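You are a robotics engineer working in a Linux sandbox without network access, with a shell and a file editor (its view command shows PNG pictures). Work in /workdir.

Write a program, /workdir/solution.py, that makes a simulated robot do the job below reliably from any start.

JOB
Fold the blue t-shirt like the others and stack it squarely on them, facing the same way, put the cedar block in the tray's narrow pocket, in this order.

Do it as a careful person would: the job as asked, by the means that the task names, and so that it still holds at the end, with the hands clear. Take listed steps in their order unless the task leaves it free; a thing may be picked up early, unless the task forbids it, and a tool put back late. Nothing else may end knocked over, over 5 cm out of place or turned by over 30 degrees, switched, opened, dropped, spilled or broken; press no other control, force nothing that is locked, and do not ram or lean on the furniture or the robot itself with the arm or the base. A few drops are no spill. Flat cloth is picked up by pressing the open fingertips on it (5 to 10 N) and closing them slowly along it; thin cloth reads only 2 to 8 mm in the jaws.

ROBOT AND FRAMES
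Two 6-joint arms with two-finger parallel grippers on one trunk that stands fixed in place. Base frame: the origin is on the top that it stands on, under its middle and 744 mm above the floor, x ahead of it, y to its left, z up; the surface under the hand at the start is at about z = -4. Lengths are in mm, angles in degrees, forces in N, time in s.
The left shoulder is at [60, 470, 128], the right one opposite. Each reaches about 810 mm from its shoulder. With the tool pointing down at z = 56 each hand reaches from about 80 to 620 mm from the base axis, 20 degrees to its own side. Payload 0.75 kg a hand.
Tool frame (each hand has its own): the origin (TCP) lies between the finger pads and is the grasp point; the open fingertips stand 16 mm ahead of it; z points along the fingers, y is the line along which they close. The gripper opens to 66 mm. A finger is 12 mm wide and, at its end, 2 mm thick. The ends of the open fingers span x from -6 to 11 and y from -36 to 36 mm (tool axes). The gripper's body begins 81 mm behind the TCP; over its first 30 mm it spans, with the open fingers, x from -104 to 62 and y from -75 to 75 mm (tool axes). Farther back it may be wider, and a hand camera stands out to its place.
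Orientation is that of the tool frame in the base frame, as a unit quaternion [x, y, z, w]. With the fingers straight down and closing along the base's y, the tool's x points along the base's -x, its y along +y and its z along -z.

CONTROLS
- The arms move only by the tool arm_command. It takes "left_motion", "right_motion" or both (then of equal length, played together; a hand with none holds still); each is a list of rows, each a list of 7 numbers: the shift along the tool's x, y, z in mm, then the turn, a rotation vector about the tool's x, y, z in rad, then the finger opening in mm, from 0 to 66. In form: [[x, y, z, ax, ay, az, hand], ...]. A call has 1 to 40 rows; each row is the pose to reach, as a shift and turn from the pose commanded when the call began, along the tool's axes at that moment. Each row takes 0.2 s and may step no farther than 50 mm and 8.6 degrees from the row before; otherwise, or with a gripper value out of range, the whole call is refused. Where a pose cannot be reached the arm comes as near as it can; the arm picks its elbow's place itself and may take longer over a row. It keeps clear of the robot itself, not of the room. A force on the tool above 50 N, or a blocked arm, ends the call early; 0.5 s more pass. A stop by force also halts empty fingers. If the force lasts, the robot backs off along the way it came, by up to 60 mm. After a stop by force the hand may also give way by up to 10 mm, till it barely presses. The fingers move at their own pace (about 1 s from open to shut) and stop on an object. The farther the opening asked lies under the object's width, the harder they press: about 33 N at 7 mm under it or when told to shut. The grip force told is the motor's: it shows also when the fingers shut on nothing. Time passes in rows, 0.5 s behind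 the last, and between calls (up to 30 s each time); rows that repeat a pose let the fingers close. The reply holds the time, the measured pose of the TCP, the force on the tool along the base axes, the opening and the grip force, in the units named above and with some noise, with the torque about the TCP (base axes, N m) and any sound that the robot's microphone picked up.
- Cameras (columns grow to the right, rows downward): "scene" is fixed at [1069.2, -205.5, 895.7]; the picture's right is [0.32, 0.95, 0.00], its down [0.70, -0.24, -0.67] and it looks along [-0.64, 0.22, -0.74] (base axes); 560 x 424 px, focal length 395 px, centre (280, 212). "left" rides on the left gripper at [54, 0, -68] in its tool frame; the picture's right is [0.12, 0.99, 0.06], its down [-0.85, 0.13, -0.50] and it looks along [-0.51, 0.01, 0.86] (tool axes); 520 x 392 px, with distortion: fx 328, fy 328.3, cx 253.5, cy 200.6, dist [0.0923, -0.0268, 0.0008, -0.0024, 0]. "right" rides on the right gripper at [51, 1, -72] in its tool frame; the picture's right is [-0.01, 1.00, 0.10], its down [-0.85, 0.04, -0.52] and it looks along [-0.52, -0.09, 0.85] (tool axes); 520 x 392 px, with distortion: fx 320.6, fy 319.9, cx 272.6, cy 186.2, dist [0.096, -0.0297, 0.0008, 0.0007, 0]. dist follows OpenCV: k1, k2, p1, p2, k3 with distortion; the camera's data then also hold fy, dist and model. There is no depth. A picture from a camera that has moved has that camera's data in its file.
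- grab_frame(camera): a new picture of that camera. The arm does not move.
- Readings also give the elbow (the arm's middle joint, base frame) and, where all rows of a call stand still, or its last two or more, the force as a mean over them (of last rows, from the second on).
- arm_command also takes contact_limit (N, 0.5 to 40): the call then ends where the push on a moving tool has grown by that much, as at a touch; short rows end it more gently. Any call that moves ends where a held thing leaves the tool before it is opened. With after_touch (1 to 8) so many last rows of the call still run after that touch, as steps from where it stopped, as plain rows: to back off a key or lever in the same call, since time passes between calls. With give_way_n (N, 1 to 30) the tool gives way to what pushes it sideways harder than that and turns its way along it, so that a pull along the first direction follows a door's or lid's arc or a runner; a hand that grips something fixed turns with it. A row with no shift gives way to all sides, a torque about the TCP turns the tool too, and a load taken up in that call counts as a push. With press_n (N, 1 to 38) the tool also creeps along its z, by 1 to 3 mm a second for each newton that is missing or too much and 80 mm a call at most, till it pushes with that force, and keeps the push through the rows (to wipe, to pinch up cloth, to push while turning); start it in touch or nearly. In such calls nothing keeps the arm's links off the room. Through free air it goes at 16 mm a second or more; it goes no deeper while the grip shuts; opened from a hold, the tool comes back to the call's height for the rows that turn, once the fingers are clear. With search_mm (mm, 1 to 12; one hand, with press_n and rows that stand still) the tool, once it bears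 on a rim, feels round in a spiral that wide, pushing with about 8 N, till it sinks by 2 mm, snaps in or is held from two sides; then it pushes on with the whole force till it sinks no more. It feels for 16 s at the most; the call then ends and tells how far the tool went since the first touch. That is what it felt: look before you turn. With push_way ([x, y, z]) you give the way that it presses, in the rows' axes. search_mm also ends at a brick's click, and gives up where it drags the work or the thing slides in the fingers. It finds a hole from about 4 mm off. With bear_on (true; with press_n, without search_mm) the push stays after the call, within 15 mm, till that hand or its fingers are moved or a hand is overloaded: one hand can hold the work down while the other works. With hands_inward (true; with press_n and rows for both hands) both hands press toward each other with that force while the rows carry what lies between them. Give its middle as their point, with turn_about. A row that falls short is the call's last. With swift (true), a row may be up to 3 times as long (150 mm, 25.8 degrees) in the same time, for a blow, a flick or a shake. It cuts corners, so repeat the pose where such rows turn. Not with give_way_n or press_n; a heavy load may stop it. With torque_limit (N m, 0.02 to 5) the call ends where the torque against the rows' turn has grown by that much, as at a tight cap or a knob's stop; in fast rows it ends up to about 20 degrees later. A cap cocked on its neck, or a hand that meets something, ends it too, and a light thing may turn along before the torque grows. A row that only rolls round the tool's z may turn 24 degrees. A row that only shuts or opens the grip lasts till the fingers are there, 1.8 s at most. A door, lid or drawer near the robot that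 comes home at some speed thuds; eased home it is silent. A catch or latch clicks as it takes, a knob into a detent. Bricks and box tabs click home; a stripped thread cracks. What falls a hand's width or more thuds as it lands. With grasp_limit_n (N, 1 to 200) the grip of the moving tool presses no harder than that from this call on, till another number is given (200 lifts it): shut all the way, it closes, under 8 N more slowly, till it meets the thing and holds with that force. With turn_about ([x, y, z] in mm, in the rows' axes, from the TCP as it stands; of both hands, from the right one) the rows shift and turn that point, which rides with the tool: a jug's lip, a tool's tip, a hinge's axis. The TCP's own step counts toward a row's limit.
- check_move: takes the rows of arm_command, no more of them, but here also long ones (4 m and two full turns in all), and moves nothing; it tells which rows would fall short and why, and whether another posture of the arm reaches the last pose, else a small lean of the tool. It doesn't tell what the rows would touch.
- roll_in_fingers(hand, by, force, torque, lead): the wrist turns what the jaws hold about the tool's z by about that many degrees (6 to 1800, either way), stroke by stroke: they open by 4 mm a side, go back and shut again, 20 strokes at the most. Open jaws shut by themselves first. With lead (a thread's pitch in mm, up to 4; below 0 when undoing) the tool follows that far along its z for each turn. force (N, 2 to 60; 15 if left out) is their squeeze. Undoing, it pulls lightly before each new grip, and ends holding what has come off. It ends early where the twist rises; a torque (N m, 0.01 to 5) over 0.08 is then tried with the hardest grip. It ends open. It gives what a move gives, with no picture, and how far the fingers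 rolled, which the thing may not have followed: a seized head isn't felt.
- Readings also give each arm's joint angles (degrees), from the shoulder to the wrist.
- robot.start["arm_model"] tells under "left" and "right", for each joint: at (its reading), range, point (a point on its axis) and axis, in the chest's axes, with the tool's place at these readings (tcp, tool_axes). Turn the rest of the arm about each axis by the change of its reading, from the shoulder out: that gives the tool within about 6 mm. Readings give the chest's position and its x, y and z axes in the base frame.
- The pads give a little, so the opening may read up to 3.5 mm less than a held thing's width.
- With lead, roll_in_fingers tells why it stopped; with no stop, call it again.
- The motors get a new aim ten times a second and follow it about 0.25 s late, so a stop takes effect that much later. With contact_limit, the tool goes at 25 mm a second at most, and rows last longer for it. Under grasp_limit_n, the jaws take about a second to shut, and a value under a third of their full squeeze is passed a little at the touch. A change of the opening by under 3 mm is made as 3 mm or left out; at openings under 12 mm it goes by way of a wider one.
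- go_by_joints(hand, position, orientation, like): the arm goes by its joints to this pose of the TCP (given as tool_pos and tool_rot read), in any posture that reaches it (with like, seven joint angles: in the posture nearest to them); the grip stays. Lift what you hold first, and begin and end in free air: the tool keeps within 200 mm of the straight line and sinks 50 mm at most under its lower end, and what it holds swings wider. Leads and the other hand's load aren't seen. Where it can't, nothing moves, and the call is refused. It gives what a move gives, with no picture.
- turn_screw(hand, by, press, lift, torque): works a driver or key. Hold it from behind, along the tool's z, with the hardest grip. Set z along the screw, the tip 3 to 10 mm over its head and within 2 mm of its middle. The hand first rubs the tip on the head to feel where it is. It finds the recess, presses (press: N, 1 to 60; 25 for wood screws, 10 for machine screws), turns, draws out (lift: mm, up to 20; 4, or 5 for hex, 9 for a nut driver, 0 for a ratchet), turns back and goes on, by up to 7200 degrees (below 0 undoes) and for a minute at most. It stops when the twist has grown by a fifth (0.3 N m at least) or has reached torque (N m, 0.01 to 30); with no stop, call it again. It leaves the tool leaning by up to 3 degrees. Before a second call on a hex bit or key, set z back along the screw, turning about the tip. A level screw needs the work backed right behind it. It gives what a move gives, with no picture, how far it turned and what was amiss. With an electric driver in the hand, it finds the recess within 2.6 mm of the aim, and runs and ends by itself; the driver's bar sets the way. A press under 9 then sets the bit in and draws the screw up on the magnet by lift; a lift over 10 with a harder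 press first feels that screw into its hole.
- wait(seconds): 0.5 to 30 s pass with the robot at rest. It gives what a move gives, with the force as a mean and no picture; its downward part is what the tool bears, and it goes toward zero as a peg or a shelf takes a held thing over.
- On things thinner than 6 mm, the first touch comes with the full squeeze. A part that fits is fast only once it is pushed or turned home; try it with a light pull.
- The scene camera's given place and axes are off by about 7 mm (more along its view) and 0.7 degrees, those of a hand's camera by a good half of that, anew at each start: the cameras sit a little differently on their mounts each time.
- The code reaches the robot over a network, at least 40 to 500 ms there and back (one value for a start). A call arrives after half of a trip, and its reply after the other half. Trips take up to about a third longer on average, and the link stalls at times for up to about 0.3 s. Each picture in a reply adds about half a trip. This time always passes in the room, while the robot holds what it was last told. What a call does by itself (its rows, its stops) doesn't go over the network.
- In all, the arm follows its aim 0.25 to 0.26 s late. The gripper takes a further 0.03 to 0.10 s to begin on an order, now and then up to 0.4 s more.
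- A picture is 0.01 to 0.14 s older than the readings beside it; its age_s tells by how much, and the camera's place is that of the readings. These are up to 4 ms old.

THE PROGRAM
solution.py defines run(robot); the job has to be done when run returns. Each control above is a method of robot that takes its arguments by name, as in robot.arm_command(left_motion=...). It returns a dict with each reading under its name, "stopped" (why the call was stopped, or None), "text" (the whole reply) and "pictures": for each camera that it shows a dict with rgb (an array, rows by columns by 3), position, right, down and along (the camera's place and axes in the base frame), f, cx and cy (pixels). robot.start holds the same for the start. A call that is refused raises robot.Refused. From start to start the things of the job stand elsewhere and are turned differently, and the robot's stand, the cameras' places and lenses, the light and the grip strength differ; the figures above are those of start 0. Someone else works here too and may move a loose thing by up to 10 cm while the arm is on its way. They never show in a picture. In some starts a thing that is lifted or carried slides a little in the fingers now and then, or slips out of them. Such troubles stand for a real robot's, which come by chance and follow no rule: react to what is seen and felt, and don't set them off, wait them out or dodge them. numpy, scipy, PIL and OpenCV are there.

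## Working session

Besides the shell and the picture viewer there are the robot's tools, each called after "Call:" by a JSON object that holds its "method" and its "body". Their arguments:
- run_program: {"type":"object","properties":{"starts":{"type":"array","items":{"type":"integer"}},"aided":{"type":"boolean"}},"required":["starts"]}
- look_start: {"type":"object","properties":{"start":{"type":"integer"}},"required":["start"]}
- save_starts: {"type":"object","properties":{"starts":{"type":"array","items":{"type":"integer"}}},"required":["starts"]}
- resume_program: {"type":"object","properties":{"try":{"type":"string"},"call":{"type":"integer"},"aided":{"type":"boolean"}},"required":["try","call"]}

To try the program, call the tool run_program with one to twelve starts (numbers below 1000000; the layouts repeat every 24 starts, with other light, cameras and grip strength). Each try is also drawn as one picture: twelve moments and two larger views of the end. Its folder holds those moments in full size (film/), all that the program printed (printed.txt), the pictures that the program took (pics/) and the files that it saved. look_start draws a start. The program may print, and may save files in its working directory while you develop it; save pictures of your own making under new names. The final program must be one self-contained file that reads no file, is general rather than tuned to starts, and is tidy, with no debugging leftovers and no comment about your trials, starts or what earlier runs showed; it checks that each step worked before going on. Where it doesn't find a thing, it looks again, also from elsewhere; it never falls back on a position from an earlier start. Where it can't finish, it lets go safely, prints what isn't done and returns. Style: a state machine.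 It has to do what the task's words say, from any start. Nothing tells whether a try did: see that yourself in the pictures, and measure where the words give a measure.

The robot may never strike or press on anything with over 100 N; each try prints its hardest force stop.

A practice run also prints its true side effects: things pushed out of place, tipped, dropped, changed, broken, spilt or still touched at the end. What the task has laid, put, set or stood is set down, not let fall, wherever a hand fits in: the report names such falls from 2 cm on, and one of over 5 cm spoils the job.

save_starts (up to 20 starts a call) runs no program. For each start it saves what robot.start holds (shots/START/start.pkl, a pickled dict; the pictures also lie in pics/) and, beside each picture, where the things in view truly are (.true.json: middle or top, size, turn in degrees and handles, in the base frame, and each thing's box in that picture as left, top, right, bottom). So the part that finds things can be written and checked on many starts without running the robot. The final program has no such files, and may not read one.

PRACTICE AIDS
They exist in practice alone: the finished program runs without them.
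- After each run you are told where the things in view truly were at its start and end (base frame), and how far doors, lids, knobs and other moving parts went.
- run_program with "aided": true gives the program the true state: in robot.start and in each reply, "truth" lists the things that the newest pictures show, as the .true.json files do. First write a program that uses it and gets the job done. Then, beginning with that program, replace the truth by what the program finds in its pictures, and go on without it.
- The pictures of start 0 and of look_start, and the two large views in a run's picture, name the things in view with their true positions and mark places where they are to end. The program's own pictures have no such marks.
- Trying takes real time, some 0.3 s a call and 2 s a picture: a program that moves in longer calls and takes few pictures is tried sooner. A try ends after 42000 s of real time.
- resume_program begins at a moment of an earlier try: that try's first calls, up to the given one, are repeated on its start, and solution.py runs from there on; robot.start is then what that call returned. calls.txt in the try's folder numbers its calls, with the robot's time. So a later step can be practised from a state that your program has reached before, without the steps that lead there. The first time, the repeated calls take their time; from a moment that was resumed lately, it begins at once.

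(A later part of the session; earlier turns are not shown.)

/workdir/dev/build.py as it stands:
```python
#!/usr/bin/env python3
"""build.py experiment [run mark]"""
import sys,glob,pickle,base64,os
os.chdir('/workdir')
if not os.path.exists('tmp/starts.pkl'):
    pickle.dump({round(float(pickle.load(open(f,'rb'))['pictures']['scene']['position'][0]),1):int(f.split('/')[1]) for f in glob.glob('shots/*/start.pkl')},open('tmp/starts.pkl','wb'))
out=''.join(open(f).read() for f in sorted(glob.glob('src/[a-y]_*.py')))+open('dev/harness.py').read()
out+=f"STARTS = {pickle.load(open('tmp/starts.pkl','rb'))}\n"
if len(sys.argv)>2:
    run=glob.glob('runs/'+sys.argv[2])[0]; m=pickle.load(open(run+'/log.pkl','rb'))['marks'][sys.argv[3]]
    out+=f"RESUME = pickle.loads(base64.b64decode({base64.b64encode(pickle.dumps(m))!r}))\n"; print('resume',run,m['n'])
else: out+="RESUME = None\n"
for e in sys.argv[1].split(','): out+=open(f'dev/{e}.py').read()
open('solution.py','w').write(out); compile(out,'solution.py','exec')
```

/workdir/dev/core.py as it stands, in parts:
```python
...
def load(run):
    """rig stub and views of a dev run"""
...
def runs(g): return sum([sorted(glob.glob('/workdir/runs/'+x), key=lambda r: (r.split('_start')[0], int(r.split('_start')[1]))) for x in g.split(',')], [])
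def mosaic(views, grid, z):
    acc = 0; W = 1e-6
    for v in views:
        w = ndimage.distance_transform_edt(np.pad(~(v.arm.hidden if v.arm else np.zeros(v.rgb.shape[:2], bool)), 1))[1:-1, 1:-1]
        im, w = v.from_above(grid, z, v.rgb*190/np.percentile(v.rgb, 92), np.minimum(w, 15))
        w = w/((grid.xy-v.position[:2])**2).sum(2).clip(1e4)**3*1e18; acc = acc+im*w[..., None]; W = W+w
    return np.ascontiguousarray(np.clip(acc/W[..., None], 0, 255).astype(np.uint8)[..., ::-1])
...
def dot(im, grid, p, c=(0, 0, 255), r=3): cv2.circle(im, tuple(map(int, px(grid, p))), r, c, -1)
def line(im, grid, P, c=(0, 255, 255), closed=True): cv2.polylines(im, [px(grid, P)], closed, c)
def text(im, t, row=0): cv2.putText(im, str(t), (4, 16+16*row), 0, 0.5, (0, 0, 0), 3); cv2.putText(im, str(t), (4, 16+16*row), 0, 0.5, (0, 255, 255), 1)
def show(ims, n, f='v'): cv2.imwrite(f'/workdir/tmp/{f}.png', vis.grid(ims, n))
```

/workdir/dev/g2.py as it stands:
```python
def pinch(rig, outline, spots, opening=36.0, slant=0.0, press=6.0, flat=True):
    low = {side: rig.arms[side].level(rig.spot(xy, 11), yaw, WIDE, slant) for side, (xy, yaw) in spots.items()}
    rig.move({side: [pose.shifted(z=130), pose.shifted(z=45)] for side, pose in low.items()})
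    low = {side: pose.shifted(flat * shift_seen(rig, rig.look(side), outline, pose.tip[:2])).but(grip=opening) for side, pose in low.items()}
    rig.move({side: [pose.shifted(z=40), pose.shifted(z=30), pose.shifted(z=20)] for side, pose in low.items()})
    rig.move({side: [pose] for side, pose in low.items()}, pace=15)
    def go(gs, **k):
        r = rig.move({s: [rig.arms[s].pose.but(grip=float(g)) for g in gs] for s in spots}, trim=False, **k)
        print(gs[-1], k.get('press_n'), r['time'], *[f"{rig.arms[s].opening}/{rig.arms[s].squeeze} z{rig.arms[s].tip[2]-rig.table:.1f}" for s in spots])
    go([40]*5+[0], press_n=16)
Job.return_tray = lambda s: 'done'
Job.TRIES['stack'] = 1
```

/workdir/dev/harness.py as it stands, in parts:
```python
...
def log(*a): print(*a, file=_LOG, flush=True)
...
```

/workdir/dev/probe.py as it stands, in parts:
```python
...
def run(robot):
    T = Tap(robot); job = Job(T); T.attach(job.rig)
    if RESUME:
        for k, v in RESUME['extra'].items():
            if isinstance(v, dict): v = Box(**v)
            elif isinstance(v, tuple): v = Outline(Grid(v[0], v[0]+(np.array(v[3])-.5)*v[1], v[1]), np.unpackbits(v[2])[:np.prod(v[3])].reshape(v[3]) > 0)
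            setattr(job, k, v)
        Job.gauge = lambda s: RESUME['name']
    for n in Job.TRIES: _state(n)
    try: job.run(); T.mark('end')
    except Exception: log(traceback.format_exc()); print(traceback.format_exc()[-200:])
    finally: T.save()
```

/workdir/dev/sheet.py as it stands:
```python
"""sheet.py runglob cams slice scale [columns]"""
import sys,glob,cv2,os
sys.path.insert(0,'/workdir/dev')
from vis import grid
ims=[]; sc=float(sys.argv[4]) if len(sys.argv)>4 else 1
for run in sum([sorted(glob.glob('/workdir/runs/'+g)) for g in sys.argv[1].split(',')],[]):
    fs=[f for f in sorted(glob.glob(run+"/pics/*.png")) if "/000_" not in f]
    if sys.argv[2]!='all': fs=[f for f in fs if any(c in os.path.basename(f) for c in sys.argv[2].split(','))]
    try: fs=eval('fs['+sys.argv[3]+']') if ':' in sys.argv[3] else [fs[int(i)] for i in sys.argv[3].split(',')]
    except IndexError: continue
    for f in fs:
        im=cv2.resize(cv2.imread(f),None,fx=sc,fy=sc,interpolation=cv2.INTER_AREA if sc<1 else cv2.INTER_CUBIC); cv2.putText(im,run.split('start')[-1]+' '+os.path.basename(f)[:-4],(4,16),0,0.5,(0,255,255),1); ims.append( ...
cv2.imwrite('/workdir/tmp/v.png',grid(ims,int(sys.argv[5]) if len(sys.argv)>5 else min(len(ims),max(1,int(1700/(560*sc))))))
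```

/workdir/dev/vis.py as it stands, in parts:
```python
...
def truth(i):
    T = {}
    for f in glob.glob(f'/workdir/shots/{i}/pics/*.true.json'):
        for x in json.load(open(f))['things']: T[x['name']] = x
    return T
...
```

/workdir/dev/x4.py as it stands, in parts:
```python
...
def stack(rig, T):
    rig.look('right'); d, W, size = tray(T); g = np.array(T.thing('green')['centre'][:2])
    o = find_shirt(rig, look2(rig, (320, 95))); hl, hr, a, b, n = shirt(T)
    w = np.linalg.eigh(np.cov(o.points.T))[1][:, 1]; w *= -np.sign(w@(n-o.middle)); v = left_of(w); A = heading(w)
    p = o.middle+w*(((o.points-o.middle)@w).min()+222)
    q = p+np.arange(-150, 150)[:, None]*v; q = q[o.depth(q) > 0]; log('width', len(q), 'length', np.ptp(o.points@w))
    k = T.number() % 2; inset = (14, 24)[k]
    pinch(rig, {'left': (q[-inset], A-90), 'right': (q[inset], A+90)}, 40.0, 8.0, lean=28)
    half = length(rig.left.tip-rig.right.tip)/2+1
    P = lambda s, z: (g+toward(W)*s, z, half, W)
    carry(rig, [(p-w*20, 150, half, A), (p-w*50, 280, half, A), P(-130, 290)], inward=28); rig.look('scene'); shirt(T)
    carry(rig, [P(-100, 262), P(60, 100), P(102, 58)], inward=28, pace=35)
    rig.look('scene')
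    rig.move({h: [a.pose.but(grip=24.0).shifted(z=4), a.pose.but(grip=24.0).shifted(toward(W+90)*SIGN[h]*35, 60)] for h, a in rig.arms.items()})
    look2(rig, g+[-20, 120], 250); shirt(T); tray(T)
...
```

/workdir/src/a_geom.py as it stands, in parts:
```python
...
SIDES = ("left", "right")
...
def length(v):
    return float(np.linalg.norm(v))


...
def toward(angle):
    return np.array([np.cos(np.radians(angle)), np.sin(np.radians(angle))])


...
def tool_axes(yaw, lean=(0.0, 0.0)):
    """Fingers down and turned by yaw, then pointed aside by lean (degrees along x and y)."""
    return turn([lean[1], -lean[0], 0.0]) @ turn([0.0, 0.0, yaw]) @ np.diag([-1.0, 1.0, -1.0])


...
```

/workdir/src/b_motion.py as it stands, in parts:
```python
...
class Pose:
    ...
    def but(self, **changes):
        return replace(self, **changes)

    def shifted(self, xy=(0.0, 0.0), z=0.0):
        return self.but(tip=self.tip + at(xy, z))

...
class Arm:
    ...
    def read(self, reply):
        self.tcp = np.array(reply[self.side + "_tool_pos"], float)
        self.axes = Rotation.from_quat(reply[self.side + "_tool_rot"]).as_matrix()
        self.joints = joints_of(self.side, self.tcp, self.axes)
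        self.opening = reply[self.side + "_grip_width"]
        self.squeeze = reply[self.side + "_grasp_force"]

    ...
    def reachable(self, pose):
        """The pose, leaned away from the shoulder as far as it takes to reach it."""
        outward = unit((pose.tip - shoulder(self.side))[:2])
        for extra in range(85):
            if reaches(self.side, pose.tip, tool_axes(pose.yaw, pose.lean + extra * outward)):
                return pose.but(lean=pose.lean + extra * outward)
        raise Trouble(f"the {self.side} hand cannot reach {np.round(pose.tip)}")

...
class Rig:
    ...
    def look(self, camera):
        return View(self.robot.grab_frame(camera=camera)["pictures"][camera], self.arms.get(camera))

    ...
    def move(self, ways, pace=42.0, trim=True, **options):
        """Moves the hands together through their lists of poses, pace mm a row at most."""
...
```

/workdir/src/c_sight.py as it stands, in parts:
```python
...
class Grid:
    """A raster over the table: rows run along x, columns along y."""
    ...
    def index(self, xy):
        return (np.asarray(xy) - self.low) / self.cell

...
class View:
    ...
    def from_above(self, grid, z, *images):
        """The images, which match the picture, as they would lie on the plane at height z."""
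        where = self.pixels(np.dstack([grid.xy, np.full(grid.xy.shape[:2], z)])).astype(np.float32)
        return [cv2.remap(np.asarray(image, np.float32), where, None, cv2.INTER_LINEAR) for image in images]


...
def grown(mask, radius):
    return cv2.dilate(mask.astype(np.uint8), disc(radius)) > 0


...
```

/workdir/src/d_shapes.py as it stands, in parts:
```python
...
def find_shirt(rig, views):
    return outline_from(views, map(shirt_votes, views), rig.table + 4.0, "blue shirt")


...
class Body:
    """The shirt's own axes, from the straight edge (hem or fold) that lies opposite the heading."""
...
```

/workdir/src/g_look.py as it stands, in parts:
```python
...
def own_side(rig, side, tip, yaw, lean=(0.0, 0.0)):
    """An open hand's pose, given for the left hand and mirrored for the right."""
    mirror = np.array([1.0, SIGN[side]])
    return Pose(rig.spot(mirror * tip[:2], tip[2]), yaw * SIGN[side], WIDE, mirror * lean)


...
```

Call:
{"method": "resume_program", "body": {"try": "020_start7", "call": 157, "aided": true}}

```text
start 7: the program ran to its end; ended at 302 s after 36 calls; force stops 0; side effects: linen tray was pushed out of place; picture: runs/024_start7/film.png
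truly, at the start (base frame, mm): blue whale t-shirt middle [611.0, 355.0, 28.0], its own corners (two of the hem, then the upper outer ends) [[582.0, 336.0, 6.0], [609.0, 335.0, -1.0], [688.0, 285.0, -2.0], [560.0, 445.0, -1.0]], the middle of its top edge [649.0, 382.0, -1.0], 21% lying open; cedar block middle [449.0, 430.0, 8.0], turned 146.0 degrees; tray's narrow pocket top [327.0, -396.0, 2.0], turned 88.0 degrees
truly, at the end (base frame, mm): blue whale t-shirt middle [353.0, -170.0, 54.0], its own corners (two of the hem, then the upper outer ends) [[322.0, -185.0, 47.0], [392.0, -206.0, 53.0], [392.0, -240.0, 54.0], [293.0, -177.0, 42.0]], the middle of its top edge [334.0, -300.0, 44.0], 26% lying open; cedar block middle [129.0, -86.0, 8.0], turned 5.0 degrees; tray's narrow pocket top [331.0, -364.0, 2.0], turned 179.0 degrees; folded green t-shirt middle [340.0, -215.0, 31.0]; folded yellow t-shirt middle [338.0, -213.0, 12.0]; bamboo wardrobe tray middle [333.0, -246.0, 5.0], turned 179.0 degrees
0 16 258.5 4.0/32.8 z3.1 4.0/9.0 z4.2
check_stack: the blue shirt does not show its front
Not done: the cedar block is not in the tray's narrow pocket; the tray is not back in its place
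```

```bash
cd /workdir && python3 - <<'E'
s=open('dev/g2.py').read()
i=s.index("    go([40]*5+[0], press_n=16)")
s=s[:i]+'''    go([40]*5, press_n=8); rig.look('right')
    go([0], press_n=8); rig.look('right'); rig.look('left')
    for z in (20, 40, 100):
        rig.move({s: [rig.arms[s].pose.shifted(z=z)] for s in spots}); rig.look('right')
    raise SystemError
'''
open('dev/g2.py','w').write(s)
E
python3 dev/build.py g2,probe 020_start7 stack
```

```text
resume runs/020_start7 157
```

Call:
{"method": "resume_program", "body": {"try": "020_start7", "call": 157, "aided": true}}

```text
start 7: the program ran to its end; ended at 259 s after 22 calls; force stops 0; side effects: linen tray was pushed out of place; child tee is still touched; picture: runs/025_start7/film.png
truly, at the start (base frame, mm): blue whale t-shirt middle [611.0, 355.0, 28.0], its own corners (two of the hem, then the upper outer ends) [[582.0, 336.0, 6.0], [609.0, 335.0, -1.0], [688.0, 285.0, -2.0], [560.0, 445.0, -1.0]], the middle of its top edge [649.0, 382.0, -1.0], 21% lying open; cedar block middle [449.0, 430.0, 8.0], turned 146.0 degrees; tray's narrow pocket top [327.0, -396.0, 2.0], turned 88.0 degrees
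truly, at the end (base frame, mm): blue whale t-shirt middle [263.0, 108.0, 66.0], its own corners (two of the hem, then the upper outer ends) [[397.0, 116.0, -1.0], [211.0, 85.0, -1.0], [232.0, 33.0, 22.0], [360.0, 134.0, 3.0]], the middle of its top edge [339.0, 6.0, 91.0], 26% lying open; cedar block middle [129.0, -86.0, 8.0], turned 5.0 degrees; tray's narrow pocket top [331.0, -364.0, 2.0], turned 179.0 degrees; folded green t-shirt middle [340.0, -215.0, 32.0]; folded yellow t-shirt middle [338.0, -213.0, 12.0]; bamboo wardrobe tray middle [333.0, -246.0, 5.0], turned 179.0 degrees
40 8 253.4 40.0/0.1 z3.1 40.0/0.0 z4.8
0 8 254.9 4.4/18.8 z3.3 4.0/10.5 z4.7
+ 180)}, 40.0, slant, 8.0)
    ~~~~~^^^^^^^^^^^^^^^^^^^^^^^^^^^^^^^^^^^^^^^^^^^^^^^^^^^^^^^^^^^^^^^^^^^^^^^^^^^^^^^^^^^^^^^
  File "solution.py", line 1299, in pinch
    raise SystemError
SystemError
```

```bash
cd /workdir && python3 dev/sheet.py 025_start7 all 7:13 1 3
```

```text
(no output)
```

View /workdir/tmp/v.png

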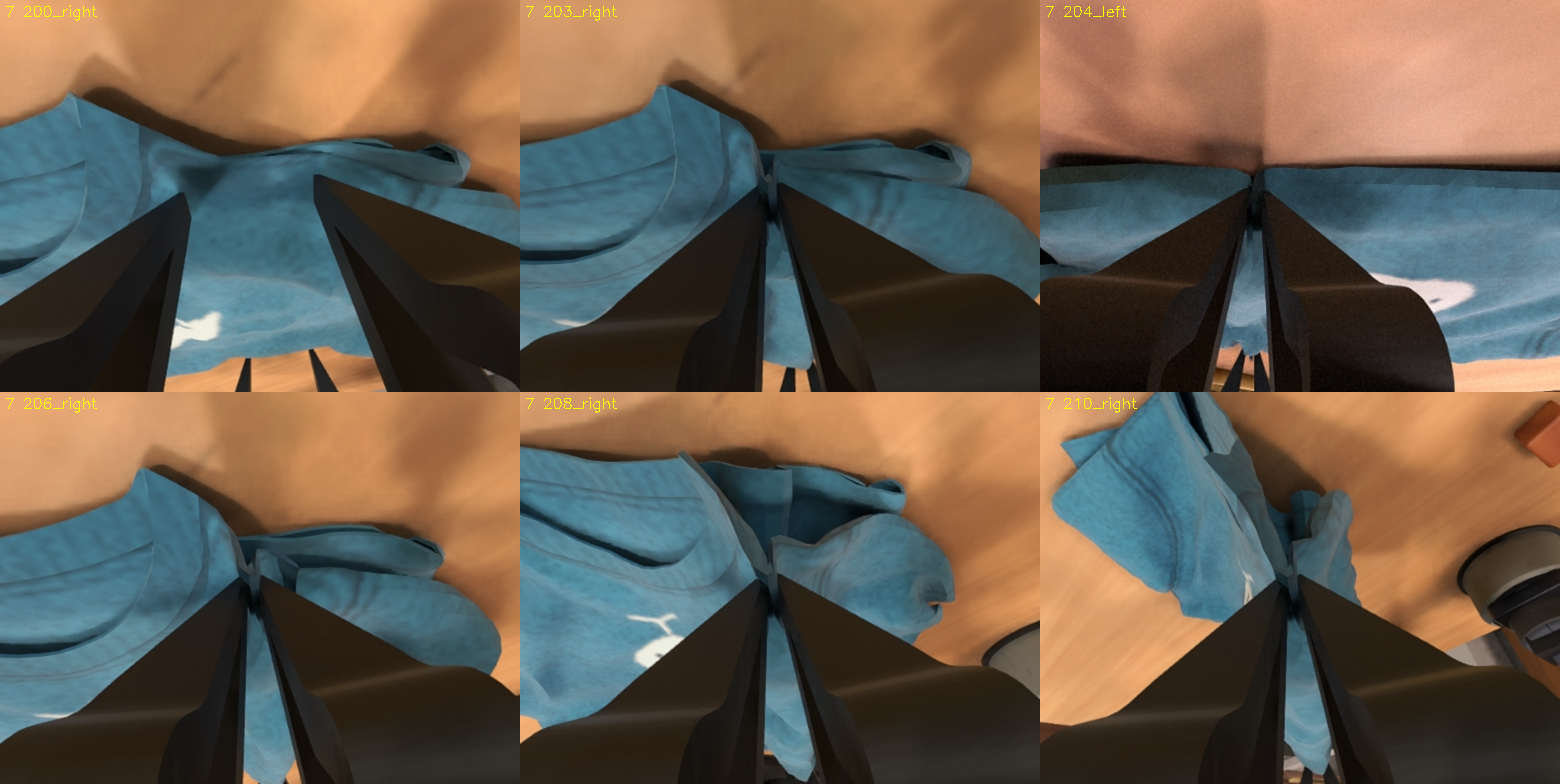

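```bash
cd /workdir && python3 - <<'E'
s=open('dev/g2.py').read()
s=s.replace("    low = {side: rig.arms[side].level","    xy, yaw = spots['right']; spots['right'] = (xy + OUT*toward(yaw+180) + ASIDE*toward(yaw+90), yaw+THETA)\n    low = {side: rig.arms[side].level",1)
s=s.replace("rig.look('left')","").replace("(20, 40, 100)","(60, 100)").replace("    raise SystemError\n","    raise KeyboardInterrupt\n")
s=s.replace("raise KeyboardInterrupt","raise Stop")
s="OUT, ASIDE, THETA = 2, 25, 20\nclass Stop(Exception): pass\n"+s
open('dev/g2.py','w').write(s)
p=open('dev/probe.py').read()
p=p.replace("except Exception: log(traceback.format_exc()); print(traceback.format_exc()[-200:])","except Exception as e: log(traceback.format_exc()); print(repr(e))")
open('dev/probe.py','w').write(p)
E
python3 dev/build.py g2,probe 020_start7 stack
```

```text
resume runs/020_start7 157
```

Call:
{"method": "resume_program", "body": {"try": "020_start7", "call": 157, "aided": true}}

```text
start 7: the program ran to its end; ended at 258 s after 19 calls; force stops 0; side effects: linen tray was pushed out of place; child tee is still touched; picture: runs/026_start7/film.png
truly, at the start (base frame, mm): blue whale t-shirt middle [611.0, 355.0, 28.0], its own corners (two of the hem, then the upper outer ends) [[582.0, 336.0, 6.0], [609.0, 335.0, -1.0], [688.0, 285.0, -2.0], [560.0, 445.0, -1.0]], the middle of its top edge [649.0, 382.0, -1.0], 21% lying open; cedar block middle [449.0, 430.0, 8.0], turned 146.0 degrees; tray's narrow pocket top [327.0, -396.0, 2.0], turned 88.0 degrees
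truly, at the end (base frame, mm): blue whale t-shirt middle [262.0, 97.0, 74.0], its own corners (two of the hem, then the upper outer ends) [[392.0, 116.0, -1.0], [277.0, -25.0, 133.0], [225.0, 6.0, 47.0], [355.0, 134.0, 3.0]], the middle of its top edge [323.0, -2.0, 66.0], 28% lying open; cedar block middle [129.0, -86.0, 8.0], turned 5.0 degrees; tray's narrow pocket top [331.0, -364.0, 2.0], turned 179.0 degrees; folded green t-shirt middle [340.0, -215.0, 32.0]; folded yellow t-shirt middle [338.0, -213.0, 12.0]; bamboo wardrobe tray middle [333.0, -246.0, 5.0], turned 179.0 degrees
40 8 253.7 40.0/0.2 z3.2 39.6/0.0 z3.8
0 8 255.2 4.8/13.1 z3.5 4.8/19.0 z3.8
Stop()
```

```bash
cd /workdir && python3 dev/sheet.py 026_start7 all 7:11 0.8 4
```

```text
(no output)
```

View /workdir/tmp/v.png

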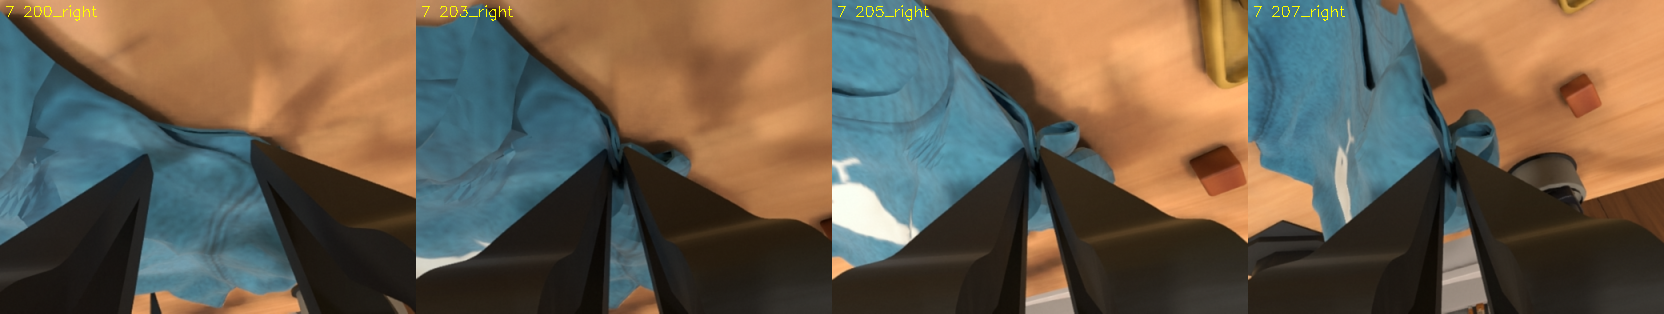

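```bash
cd /workdir && cat > tmp/p11.py <<'E'
import sys; sys.path.insert(0,'dev')
from core import *
ims=[]
for run in runs(sys.argv[1]):
    rig,V,L=load(run); C=L.get('calls') or []
    P=[(n,kw,rep) for n,lab,kw,rep in C if 'press_n' in kw and lab.startswith('stack')]
    if not P: continue
    n,kw,rep=P[0]
    W=[v for v in V if v.n<n and v.arm and v.position[2]>300][-4:]
    o=find_shirt(rig,W); b=Body(o,-45)
    w=[v for v in V if v.n<n and v.camera=='right'][-1]
    g=Grid((130,-190),(260,10),.5); g.xy=b.origin+g.xy[...,:1]*b.along+g.xy[...,1:]*b.across
    im=mosaic([w],g,rig.table+6); t=w.truth['blue whale t-shirt']
    loc=lambda p: np.array([(np.array(p[:2])-b.origin)@b.along,(np.array(p[:2])-b.origin)@b.across])
    dot(im,g,loc(t['own_corners'][1])); rig.right.read(rep); dot(im,g,loc(rig.right.tip),(0,255,0)); line(im,g,[(200,-190),(200,-180)])
    text(im,run[-11:]); ims.append(im)
show(ims,4)
E
python3 tmp/p11.py '016*,020*'
```

```text
(no output)
```

View /workdir/tmp/v.png

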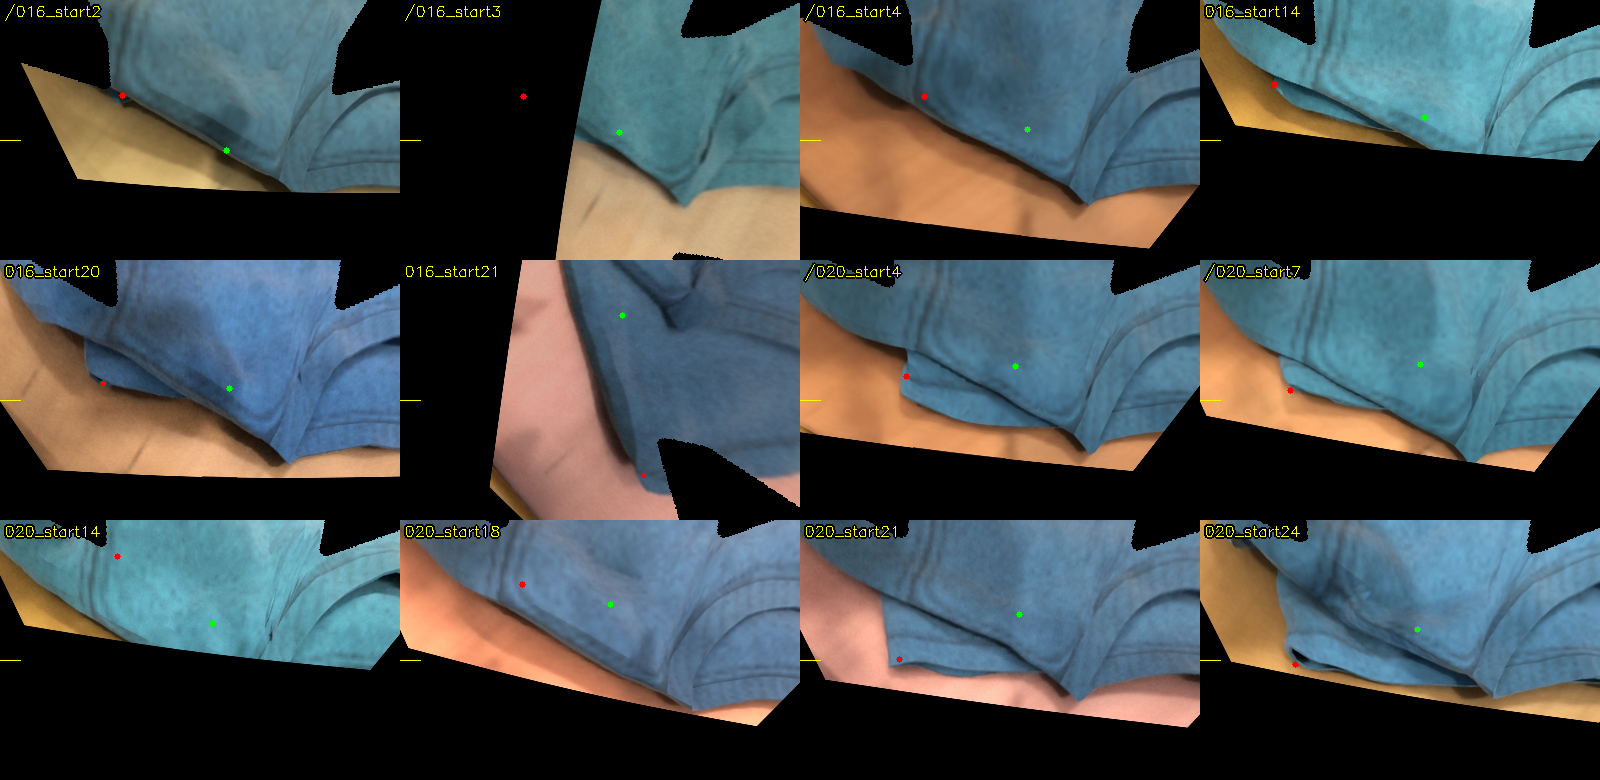

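```bash
cd /workdir && grep -B9 -A8 "TROUBLE fetch_tray" runs/020_start4/dev.txt | cut -c1-330; echo; awk '/^== place_block/{p=1} p' runs/020_start18/dev.txt | grep -E "~|==|!!|short|reach|g=[1-9][0-9]" | cut -c1-330; for s in 21 6; do echo $s; grep -E "~ (block|find_block)|== p|!!" runs/020_start$s/dev.txt | cut -c1-120; done;  grep -B4 -A14 "TROUBLE spread a move" runs/020_start5/dev.txt | cut -c1-200
```

```text
    ~ fit_tray (np.float64(0.5524719322919837), Box([ 287.7 -274.5] -4.1° 316x235))
[144] fetch_tray rows=3 t=203.3 real=761   
    r [ 128.8 -262.8   27.2] d=[-1.2  0.5 -1. ] yaw=86 lean=[0. 0.] F=[0.3, 0.5, 1.8] w=35.9 g=0.0
[145] fetch_tray rows=3 t=205.3 real=763   
    r [ 129.6 -264.3    3.7] d=[-0.5 -1.  -1.6] yaw=86 lean=[0. 0.] F=[0.9, 0.8, 3.3] w=4.7 g=33.0
[146] fetch_tray rows=20 t=209.9 real=785   
    r [ 331.  -401.     7.5] d=[ 1.  -3.   1.3] yaw=180 lean=[0. 0.] F=[6.5, 0.5, -4.2] w=9.6 g=33.1
[147] fetch_tray rows=8 t=211.2 real=791   
    r [ 329.8 -446.7    8.2] d=[ -0.2 -48.7   1.9] yaw=180 lean=[0. 0.] F=[5.0, 2.3, -3.3] w=7.3 g=32.7
!! TROUBLE fetch_tray a move ended early: out of reach
[148] fetch_tray rows=2 t=212.2 real=794   
    l [331.3 441.7 259.2] d=[1.3 1.7 0.9] yaw=-20 lean=[0. 0.] F=[3.7, 0.4, 2.4] w=65.5 g=0.2
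[149] fetch_tray rows=5 t=214.0 real=797   
    r [ 326.2 -447.5  152. ] d=[-3.6 -0.8  3.7] yaw=179 lean=[ 0. -0.] F=[0.2, -0.2, -2.9] w=32.2 g=0.1
[150] fetch_tray rows=1 t=214.9 real=797   
    l [330.6 441.6 259.1] d=[0.6 1.6 0.9] yaw=-20 lean=[0. 0.] F=[4.6, -0.2, 2.5] w=65.5 g=0.0
[151] fetch_tray rows=22 t=219.9 real=801   
    r [ 327.2 -440.8  257.6] d=[-2.8 -0.8 -0.6] yaw=20 lean=[0. 0.] F=[-3.3, -1.7, -3.4] w=66.0 g=0.1

== place_block 203
    ~ block_near Box([136.7 -87.4] 8.7° 36x26)
    ~ block_near Box([136.4 -88.2] 8.1° 36x26)
    ~ crowding 0.0
    ~ crowding 0.0
[209] check_move None every row is in reach
    ~ block_near Box([142.  -94.5] 8.1° 37x26)
    r [144.6 -96.6  -2.4] d=[ 2.6 -2.1 -1.8] yaw=98 lean=[0. 0.] F=[0.8, 1.0, 0.6] w=0.0 g=24.5
!! TROUBLE place_block the block is not in the fingers
== place_block+ 217
    ~ fit_tray (np.float64(2.154233652401122), Box([ 362.7 -512.4] 20.2° 297x221))
    ~ find_block TROUBLE the cedar block is not in sight
    ~ find_block TROUBLE the cedar block is not in sight
    ~ find_block Box([ 187.8 -135.2] 11.3° 35x26)
    ~ block_near Box([ 187.7 -140.2] 12.3° 36x26)
    ~ block_near Box([ 187.6 -140.4] 11.9° 36x26)
    ~ crowding 0.0
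    ~ crowding 0.0
[239] check_move None every row is in reach
    ~ block_near Box([ 187.7 -141.3] 11.3° 36x26)
    r [ 185.6 -143.7   -2.8] d=[-2.1 -2.4 -2.2] yaw=102 lean=[0. 0.] F=[-1.2, -3.2, 1.6] w=36.4 g=30.3
    r [ 210.5 -391.3   31.5] d=[-40.4 162.1   2.1] yaw=20 lean=[0. 0.] F=[3.2, 3.2, 0.1] w=36.4 g=30.9
!! TROUBLE place_block a move ended early: out of reach
    r [ 210.5 -391.3   31.5] d=[ 0.   0.  30.1] yaw=102 lean=[ 0. -0.] F=[2.6, 2.4, -0.5] w=36.4 g=31.0
== place_block++ 249
    ~ fit_tray (np.float64(2.2223135399594858), Box([ 364. -513.] 20.2° 300x223))
    ~ find_block TROUBLE the cedar block is not in sight
    ~ find_block TROUBLE the cedar block is not in sight
    ~ find_block Box([ 219.6 -414.5] 10.3° 39x28)
    ~ block_near Box([ 217.7 -414.6] 8.1° 38x27)
    ~ block_near Box([ 218.4 -414.5] 9.5° 36x27)
    ~ crowding 0.0
    ~ crowding 0.0009689702
[271] check_move None right hand would fall short: row 2, 3 (row 2: the arm would meet the robot's body; short b
[272] check_move None right hand would fall short: row 3 (row 3: the arm would meet the robot's body; short by 4
[273] check_move None right hand would fall short: row 2, 3 (row 2: the arm would meet the robot's body; short b
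[274] check_move None every row is in reach
    ~ block_near Box([ 218.3 -414.8] 9.5° 35x27)
    r [ 216.3 -414.5   -2.1] d=[-2.   0.3 -1.4] yaw=9 lean=[-10.  -2.] F=[-0.7, 0.8, 2.2] w=27.0 g=30.9
    r [ 256.3 -555.2   30.9] d=[ 5.3 -0.7  1.5] yaw=20 lean=[0. 0.] F=[-3.3, 2.1, 0.4] w=27.0 g=30.8
    r [ 250.  -552.9    4.9] d=[-1.   1.5  0.5] yaw=20 lean=[0. 0.] F=[-1.2, 2.8, 13.9] w=27.0 g=30.9
    ~ block_in Box([ 252.6 -551.2] 20.6° 37x28)
== end 284
21
== park_block 54
    ~ find_block Box([418. 432.] 180.0° 40x32)
    ~ block_near Box([417.5 432. ] 180.0° 39x30)
    ~ block_near Box([417.5 432.5] 180.0° 40x31)
    ~ block_near Box([418.5 432.5] 180.0° 40x30)
    ~ block_near Box([136.7 -87.1] 9.5° 42x32)
!! TROUBLE check_stack the blue shirt does not show its front
!! TROUBLE check_stack the blue shirt does not show its front
== place_block 220
    ~ block_near Box([136.6 -83.9] 9.5° 42x31)
    ~ block_near Box([136.3 -84.1] 9.5° 42x31)
    ~ block_near TROUBLE the cedar block is not in sight
!! TROUBLE place_block the cedar block is not in sight
== place_block+ 232
    ~ find_block TROUBLE the cedar block is not in sight
    ~ find_block TROUBLE the cedar block is not in sight
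    ~ find_block Box([ 64.4 -69.9] 11.3° 42x31)
    ~ block_near Box([ 64.  -66.1] 8.9° 43x32)
    ~ block_near Box([ 63.9 -66.1] 9.2° 43x32)
    ~ block_near Box([ 64.3 -65.5] 9.9° 41x31)
    ~ block_in Box([ 329.7 -444.5] 90.0° 41x31)
6
== park_block 54
    ~ find_block Box([205.1 496.4] 123.7° 40x30)
    ~ block_near Box([203.6 496.5] 122.5° 39x29)
    ~ block_near Box([203.5 496.1] 122.9° 40x30)
    ~ block_near TROUBLE the cedar block is not in sight
!! TROUBLE park_block the cedar block is not in sight
== park_block+ 73
    ~ find_block Box([255.5 419.7] 123.7° 42x31)
    ~ block_near Box([255.2 419.5] 123.7° 39x30)
    ~ block_near Box([254.8 419.5] 123.7° 39x29)
    ~ block_near Box([255.4 418.6] 123.7° 38x29)
    ~ block_near Box([135.3 -87.2] 6.3° 40x30)
    r [ 388.9 -110.8    0.7] d=[-2.4  5.8 -9.6] yaw=83 lean=[0. 0.] F=[2.0, 3.5, 8.7] w=5.3 g=3.6
[128] spread rows=35 t=237.4 real=815  stopped in row 18 (right hand): the held thing left the tool; the commanded pose is now the measured one 
    l [154.5 371.9 378.6] d=[-338.5    3.1  285.4] yaw=-96 lean=[0. 0.] F=[-2.0, -0.7, -5.8] w=6.2 g=11.1
    r [102.8 -65.5 378.4] d=[-344.2    3.3  285.2] yaw=84 lean=[1. 1.] F=[-0.1, 4.5, 4.8] w=0.0 g=16.2
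!! TROUBLE spread a move ended early: stopped in row 18 (right hand): the held thing left the tool; the commanded pose is now the measured one
[129] spread rows=19 t=250.6 real=964 {'contact_limit': 18}  
    l [156.9 369.3  81.7] d=[ 2.3 -2.6 72.4] yaw=-96 lean=[ 9. -9.] F=[0.7, -0.8, 4.9] w=5.9 g=10.7
[130] spread rows=3 t=252.7 real=997   
    l [156.3 370.7 146.8] d=[-0.6  1.4 -2.4] yaw=-96 lean=[ 9. -9.] F=[0.0, 1.1, -2.5] w=31.1 g=0.0
[131] spread rows=2 t=254.0 real=1013   
    r [104.8 -62.7 373.3] d=[ 2.   2.7 -5.1] yaw=84 lean=[ 2. 14.] F=[-0.2, 8.9, 6.6] w=24.9 g=0.1
[132] spread rows=11 t=257.1 real=1050   
    l [328.7 436.8 257. ] d=[-1.3 -3.2 -2.2] yaw=-20 lean=[0. 0.] F=[-4.0, 0.1, -3.4] w=66.1 g=0.1
[133] spread rows=11 t=260.3 real=1082   
    r [ 326.4 -445.1  260.6] d=[-3.6 -5.1  1.3] yaw=20 lean=[0. 0.] F=[-1.5, 0.5, -0.1] w=66.1 g=0.0
== spread++ 133
[134] spread rows=12 t=263.6 real=1113   
    l [502.7 208.7  54.8] d=[-1.7  0.8 -0.5] yaw=-70 lean=[0. 0.] F=[1.7, -1.0, 3.2] w=66.1 g=0.0
    r [ 382.1 -137.4   53.3] d=[ 1.3 -2.8 -1.9] yaw=83 lean=[0. 0.] F=[1.1, 0.6, 2.1] w=66.1 g=0.0
```

```bash
cd /workdir && python3 - <<'E'
import sys; sys.path.insert(0,'dev')
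from core import *
for run in runs('020*'):
    rig,V,L=load(run); last=None; out=[]
    for v in V:
        t=v.truth.get('cedar block')
        if t:
            k=[k for k in t if k in('middle','center','centre','position')][0]; p=np.array(t[k])
            if last is None or length(p-last)>4: out.append(f"{v.label}:{v.n} {p}")
            last=p
    print(run[-7:],' | '.join(out))
E
sed -n '/^class Box/,/^def top_height/p' src/e_things.py
```

```text
_start4 gauge:4 [326. 426.   7.] | park_block:72 [138. -85.   7.] | place_block:236 [ 170. -268.   12.]
_start5 gauge:4 [347. 244.   9.] | park_block:72 [134. -85.   9.]
_start6 gauge:4 [208. 496.   7.] | park_block:69 [248. 434.   7.] | park_block+:75 [258. 418.   7.] | park_block+:91 [133. -88.   7.]
_start7 gauge:4 [449. 430.   8.] | park_block:72 [129. -86.   8.] | place_block:218 [ 336. -396.   12.]
_start8 gauge:4 [335. 411.   5.] | park_block:81 [130. -89.   5.]
start10 gauge:4 [118. 346.   1.] | park_block:95 [138. -92.   1.]
start11 gauge:4 [421. 310.   4.] | park_block:72 [134. -84.   4.]
start14 gauge:4 [409. 403.   3.] | park_block:72 [132. -89.   3.] | place_block:273 [ 297. -480.    8.]
start18 gauge:4 [290. 323.   1.] | park_block:72 [129. -86.   1.] | place_block:211 [ 152. -111.    1.] | place_block+:220 [ 179. -139.    1.] | place_block++:252 [ 209. -415.    1.] | place_block++:283 [ 243. -552.    6.]
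start21 gauge:4 [419. 431.   7.] | park_block:72 [133. -86.   7.] | place_block:228 [ 69. -70.   7.] | place_block+:235 [ 61. -68.   7.] | place_block+:263 [ 325. -448.   13.]
start23 gauge:4 [162. 358.   3.] | park_block:79 [126. -86.   3.]
start24 gauge:4 [403. 456.   7.] | park_block:72 [136. -90.   7.] | place_block:216 [ 457. -390.   12.]
class Box:
    """A rectangle on the table: its middle, the heading of its length, its length and its width."""
    middle: np.ndarray
    angle: float
    long: float
    wide: float

    def point(self, ahead, aside=0.0):
        return self.middle + np.multiply.outer(ahead, toward(self.angle)) + np.multiply.outer(aside, toward(self.angle + 90))

    def local(self, xy):
        return (xy - self.middle) @ np.stack([toward(self.angle), toward(self.angle + 90)], 1)

    def holds(self, xy, margin=0.0):
        return np.all(np.abs(self.local(xy)) < [self.long / 2 + margin, self.wide / 2 + margin], axis=-1)

    def corners(self):
        return self.point(np.array([1, 1, -1, -1]) * self.long / 2, np.array([1, -1, -1, 1]) * self.wide / 2)


def box_round(points):
    middle, (a, b), angle = cv2.minAreaRect(points.astype(np.float32))
    return Box(np.array(middle), angle + 90 * (b > a), max(a, b), min(a, b))


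def block_shapes(view, grid, z, ground):
    """Each block-sized rectangle at height z that is redder than the ground, with how clearly it stands out."""
    colour, bright = tint(view.rgb)
    clear = ~view.arm.hidden & (bright > 0.2 * np.percentile(bright, 85))
    contrast = np.linalg.norm(colour - ground, axis=2)
    red = (clear * np.minimum(contrast, 2.5 * (colour - ground)[..., 0])).clip(0.0)
    foot, bare = view.from_above(grid, z + 2.0, red, clear & (contrast < 0.16))
    top, seen = view.from_above(grid, z + 21.0, red, ~view.arm.hidden)
    red = np.minimum(foot, top)
    for level in (0.1, 0.13, 0.16, 0.2, 0.25, 0.32):
        labels, _ = ndimage.label(grown(shrunk(red > level, 4 / grid.cell), 4 / grid.cell))
        areas = np.bincount(labels.ravel()) * grid.cell**2
        for label in np.flatnonzero((areas > 400) & (areas < 2000)):
            part = labels == label
            box, halo = box_round(grid.xy[part]), grown(part, 8 / grid.cell)
            if (box.long < 54 and box.wide > 16 and seen[halo].min() > 0.5
                    and bare[grown(part, 30 / grid.cell) & ~halo].mean() > 0.25):
                step = 1 - red[halo & ~part].mean() / np.percentile(top[part], 25)
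                filled = areas[label] / (box.long + grid.cell) / (box.wide + grid.cell)
                yield step * filled * np.exp(-np.log(areas[label] / 1100)**2 / 2), box


def clearest_block(shapes, least):
    score, box = max(shapes, key=lambda shape: shape[0], default=(0.0, None))
    if score < least:
        raise Trouble("the cedar block is not in sight")
    return box


def find_block(rig, views):
    """The block anywhere on the table; the more views show nothing better, the fainter it may be."""
    grid = Grid((-100, -750), (750, 750), 2.0)
    shapes = (shape for view in views for shape in block_shapes(view, grid, rig.table, view.arm.wood))
    return clearest_block(shapes, 0.66 - 0.026 * len(views))


def block_near(rig, view, xy):
    return clearest_block(block_shapes(view, Grid(xy - 150, xy + 150, 1.0), rig.table, view.arm.wood), 0.3)


def block_in(rig, view, pocket):
    grid, z = Grid(pocket.middle - 140, pocket.middle + 140, 1.0), rig.table + TRAY_FLOOR
    colour, seen = view.from_above(grid, z, tint(view.rgb)[0], ~view.arm.hidden)
    floor = np.median(colour[pocket.holds(grid.xy) & (seen > 0.99)], axis=0)
    return clearest_block(block_shapes(view, grid, z, floor), 0.3)


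def crowding(rig, view, block, angle, size):
    """How much of the fingers' room is taken by other things when they close on the block along angle."""
    colour = tint(view.rgb)[0] - view.arm.wood
    taken = (np.linalg.norm(colour, axis=2) > 0.2) & (colour[..., 0] < 0.03) & ~view.arm.hidden
    grid = Grid(block.middle - 50, block.middle + 50, 1.0)
    return view.from_above(grid, rig.table + 12.0, taken)[0][Box(block.middle, angle, size + 30, 18).holds(grid.xy)].mean()


def top_height(rig, views, outline):
```

```bash
cd /workdir && cat > tmp/p12.py <<'E'
import sys; sys.path.insert(0,'dev')
from core import *
from copy import copy
g=Grid((80,-190),(600,400),5.0)
R=[]
for run in runs('020*'):
    rig,V,L=load(run); W=[v for v in V if v.label=='inspect']; R.append((rig.table,W[:2]))
    if len(R)<3: print([(w.position, w.axes[:,2]) for w in W])
def cover(poses):
    miss=[]
    for z,W in R:
        c=0
        for dx,aside in poses:
            for w,s in zip(W,(1,-1)):
                w=copy(w); w.position=w.position+[dx,s*(aside-135),0]
                c=c+(w.from_above(g,z,~w.arm.hidden)[0]>.99)
        miss.append(c==0)
    return np.array(miss)
ims=[]
for poses in ([(0,135),(0,250)],[(-50,135),(50,250)],[(-70,190),(70,190)],[(-80,160),(80,160)],[(-80,135),(80,135),(0,250)],[(-80,230),(70,230),(0,135)]):
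    m=cover(poses); print(poses,m.sum((1,2))); ims.append(cv2.resize(np.dstack([(m.mean(0)*200+55*m.any(0)).astype(np.uint8)]*3),None,fx=2,fy=2))
show(ims,6)
E
python3 tmp/p12.py
```

```text
[(array([333.5, 308.4, 371.2]), array([ 0.1, -0.6, -0.8])), (array([319.5, -92.9, 352. ]), array([ 0.1,  0.8, -0.6])), (array([333.7, 422.3, 373.2]), array([ 0.1, -0.6, -0.8])), (array([ 335.2, -180.6,  372.1]), array([-0. ,  0.6, -0.8]))]
[(array([328.8, 315.3, 367.6]), array([ 0. , -0.7, -0.7])), (array([320.6, -87.2, 351. ]), array([ 0.2,  0.8, -0.5])), (array([329.2, 429.4, 369.3]), array([ 0.1, -0.7, -0.7])), (array([ 339.7, -178.8,  371.3]), array([ 0. ,  0.7, -0.8]))]
[(0, 135), (0, 250)] [ 54 441 151 276 187 397 529 490 216 155 322 284]
[(-50, 135), (50, 250)] [265 746 329 440 284 610 734 697 456 303 584 393]
[(-70, 190), (70, 190)] [165 243 106 180 282 267 302 381 203 174 409 230]
[(-80, 160), (80, 160)] [265 397 249 296 415 270 425 485 332 288 541 337]
[(-80, 135), (80, 135), (0, 250)] [ 41 241  66  63  92 172 267 223 102  48 220 126]
[(-80, 230), (70, 230), (0, 135)] [ 30  17   0   6  94  52  57  90  44  32 180  59]
```

```bash
cd /workdir && cat > tmp/p12.py <<'E'
import sys; sys.path.insert(0,'dev')
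from core import *
from copy import copy
g=Grid((80,-170),(590,400),10.0)
R=[]
for run in runs('020*,018*'):
    rig,V,L=load(run); R.append((rig,{s:[v for v in V if v.camera==s][-1] for s in SIDES}))
C={s:{} for s in SIDES}
for s in SIDES:
  for x,y,yaw,h in product((200,260,330,400,460),(240,300,360,420) if s=='left' else (60,120,180,240),(-90,),(290,)):
    m=[]
    try:
      for rig,W in R:
        p=rig.arms[s].reachable(own_side(rig,s,(x,y,h),yaw)); A=tool_axes(p.yaw,p.lean); w=copy(W[s])
        w.position=p.tip-16*A[:,2]+A@w.mount[0]; w.axes=A@w.mount[1]
        d=np.linalg.norm(g.xy-w.position[:2],axis=2)/w.position[2]
        m.append(np.where(w.from_above(g,rig.table,~grown(w.arm.hidden,5))[0]>.99,d,10))
    except Trouble: continue
    C[s][x,y,yaw,h,round(length(p.lean))]=np.array(m,np.float32)
rng=np.random.default_rng(0); res={}
for t in range(12):
    cur=[(s,list(C[s])[rng.integers(len(C[s]))]) for s in SIDES for _ in range(3)]
    for it in range(4):
        for i,(s,_) in enumerate(cur):
            rest_=np.min([C[a][k] for j,(a,k) in enumerate(cur) if j!=i],0)
            cur[i]=(s,min(C[s],key=lambda k:np.minimum(rest_,C[s][k]).mean()))
    m=np.min([C[a][k] for a,k in cur],0); res[tuple(sorted(cur))]=(round(float(m.mean()),3),int((m>9).sum()),round(float(m[m<9].max()),2))
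for k,v in sorted(res.items(),key=lambda kv:kv[1])[:4]: print(v,[c for _,c in k])
E
python3 tmp/p12.py
```

```text
(0.443, 0, 1.77) [(200, 360, -90, 290, 0), (400, 240, -90, 290, 0), (460, 360, -90, 290, 0), (200, 60, -90, 290, 0), (200, 180, -90, 290, 0), (400, 180, -90, 290, 2)]
(0.446, 0, 1.67) [(200, 360, -90, 290, 0), (400, 240, -90, 290, 0), (460, 360, -90, 290, 0), (200, 60, -90, 290, 0), (260, 180, -90, 290, 0), (330, 120, -90, 290, 0)]
(0.449, 0, 1.77) [(200, 240, -90, 290, 0), (330, 420, -90, 290, 0), (460, 300, -90, 290, 0), (200, 60, -90, 290, 0), (200, 180, -90, 290, 0), (400, 180, -90, 290, 2)]
(0.45, 0, 1.81) [(200, 300, -90, 290, 0), (330, 420, -90, 290, 0), (400, 240, -90, 290, 0), (200, 60, -90, 290, 0), (200, 180, -90, 290, 0), (460, 180, -90, 290, 13)]
```

```bash
cd /workdir && python3 - <<'E'
s=open('dev/g2.py').read()
s=s.replace("OUT, ASIDE, THETA = 2, 25, 20","OUT, ASIDE, THETA, BANK = 4, 0, 40, 6")
s=s.replace("    rig.move({side: [pose.shifted(z=130)","    p = low['right']; low['right'] = p.but(lean=p.lean + BANK*toward(p.yaw-90))\n    rig.move({side: [pose.shifted(z=130)",1)
s=s.replace("go([0], press_n=8)","go([40, 0], press_n=8)")
open('dev/g2.py','w').write(s)
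E
python3 dev/build.py g2,probe 020_start7 stack
```

```text
resume runs/020_start7 157
```

Call:
{"method": "resume_program", "body": {"try": "020_start7", "call": 157, "aided": true}}

```text
start 7: the program ran to its end; ended at 260 s after 19 calls; force stops 0; side effects: linen tray was pushed out of place; child tee is still touched; picture: runs/027_start7/film.png
truly, at the start (base frame, mm): blue whale t-shirt middle [611.0, 355.0, 28.0], its own corners (two of the hem, then the upper outer ends) [[582.0, 336.0, 6.0], [609.0, 335.0, -1.0], [688.0, 285.0, -2.0], [560.0, 445.0, -1.0]], the middle of its top edge [649.0, 382.0, -1.0], 21% lying open; cedar block middle [449.0, 430.0, 8.0], turned 146.0 degrees; tray's narrow pocket top [327.0, -396.0, 2.0], turned 88.0 degrees
truly, at the end (base frame, mm): blue whale t-shirt middle [269.0, 101.0, 69.0], its own corners (two of the hem, then the upper outer ends) [[406.0, 119.0, -1.0], [289.0, 11.0, 97.0], [220.0, 29.0, 24.0], [368.0, 135.0, 3.0]], the middle of its top edge [348.0, 15.0, 94.0], 28% lying open; cedar block middle [129.0, -86.0, 8.0], turned 5.0 degrees; tray's narrow pocket top [331.0, -364.0, 2.0], turned 179.0 degrees; folded green t-shirt middle [340.0, -215.0, 32.0]; folded yellow t-shirt middle [338.0, -213.0, 12.0]; bamboo wardrobe tray middle [333.0, -246.0, 5.0], turned 179.0 degrees
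40 8 254.2 40.0/0.0 z3.1 40.4/1.1 z3.3
0 8 256.5 4.0/19.5 z3.3 4.0/33.2 z3.2
Stop()
```

```bash
cd /workdir && python3 dev/sheet.py 027_start7 all 7:11 0.8 4
```

```text
(no output)
```

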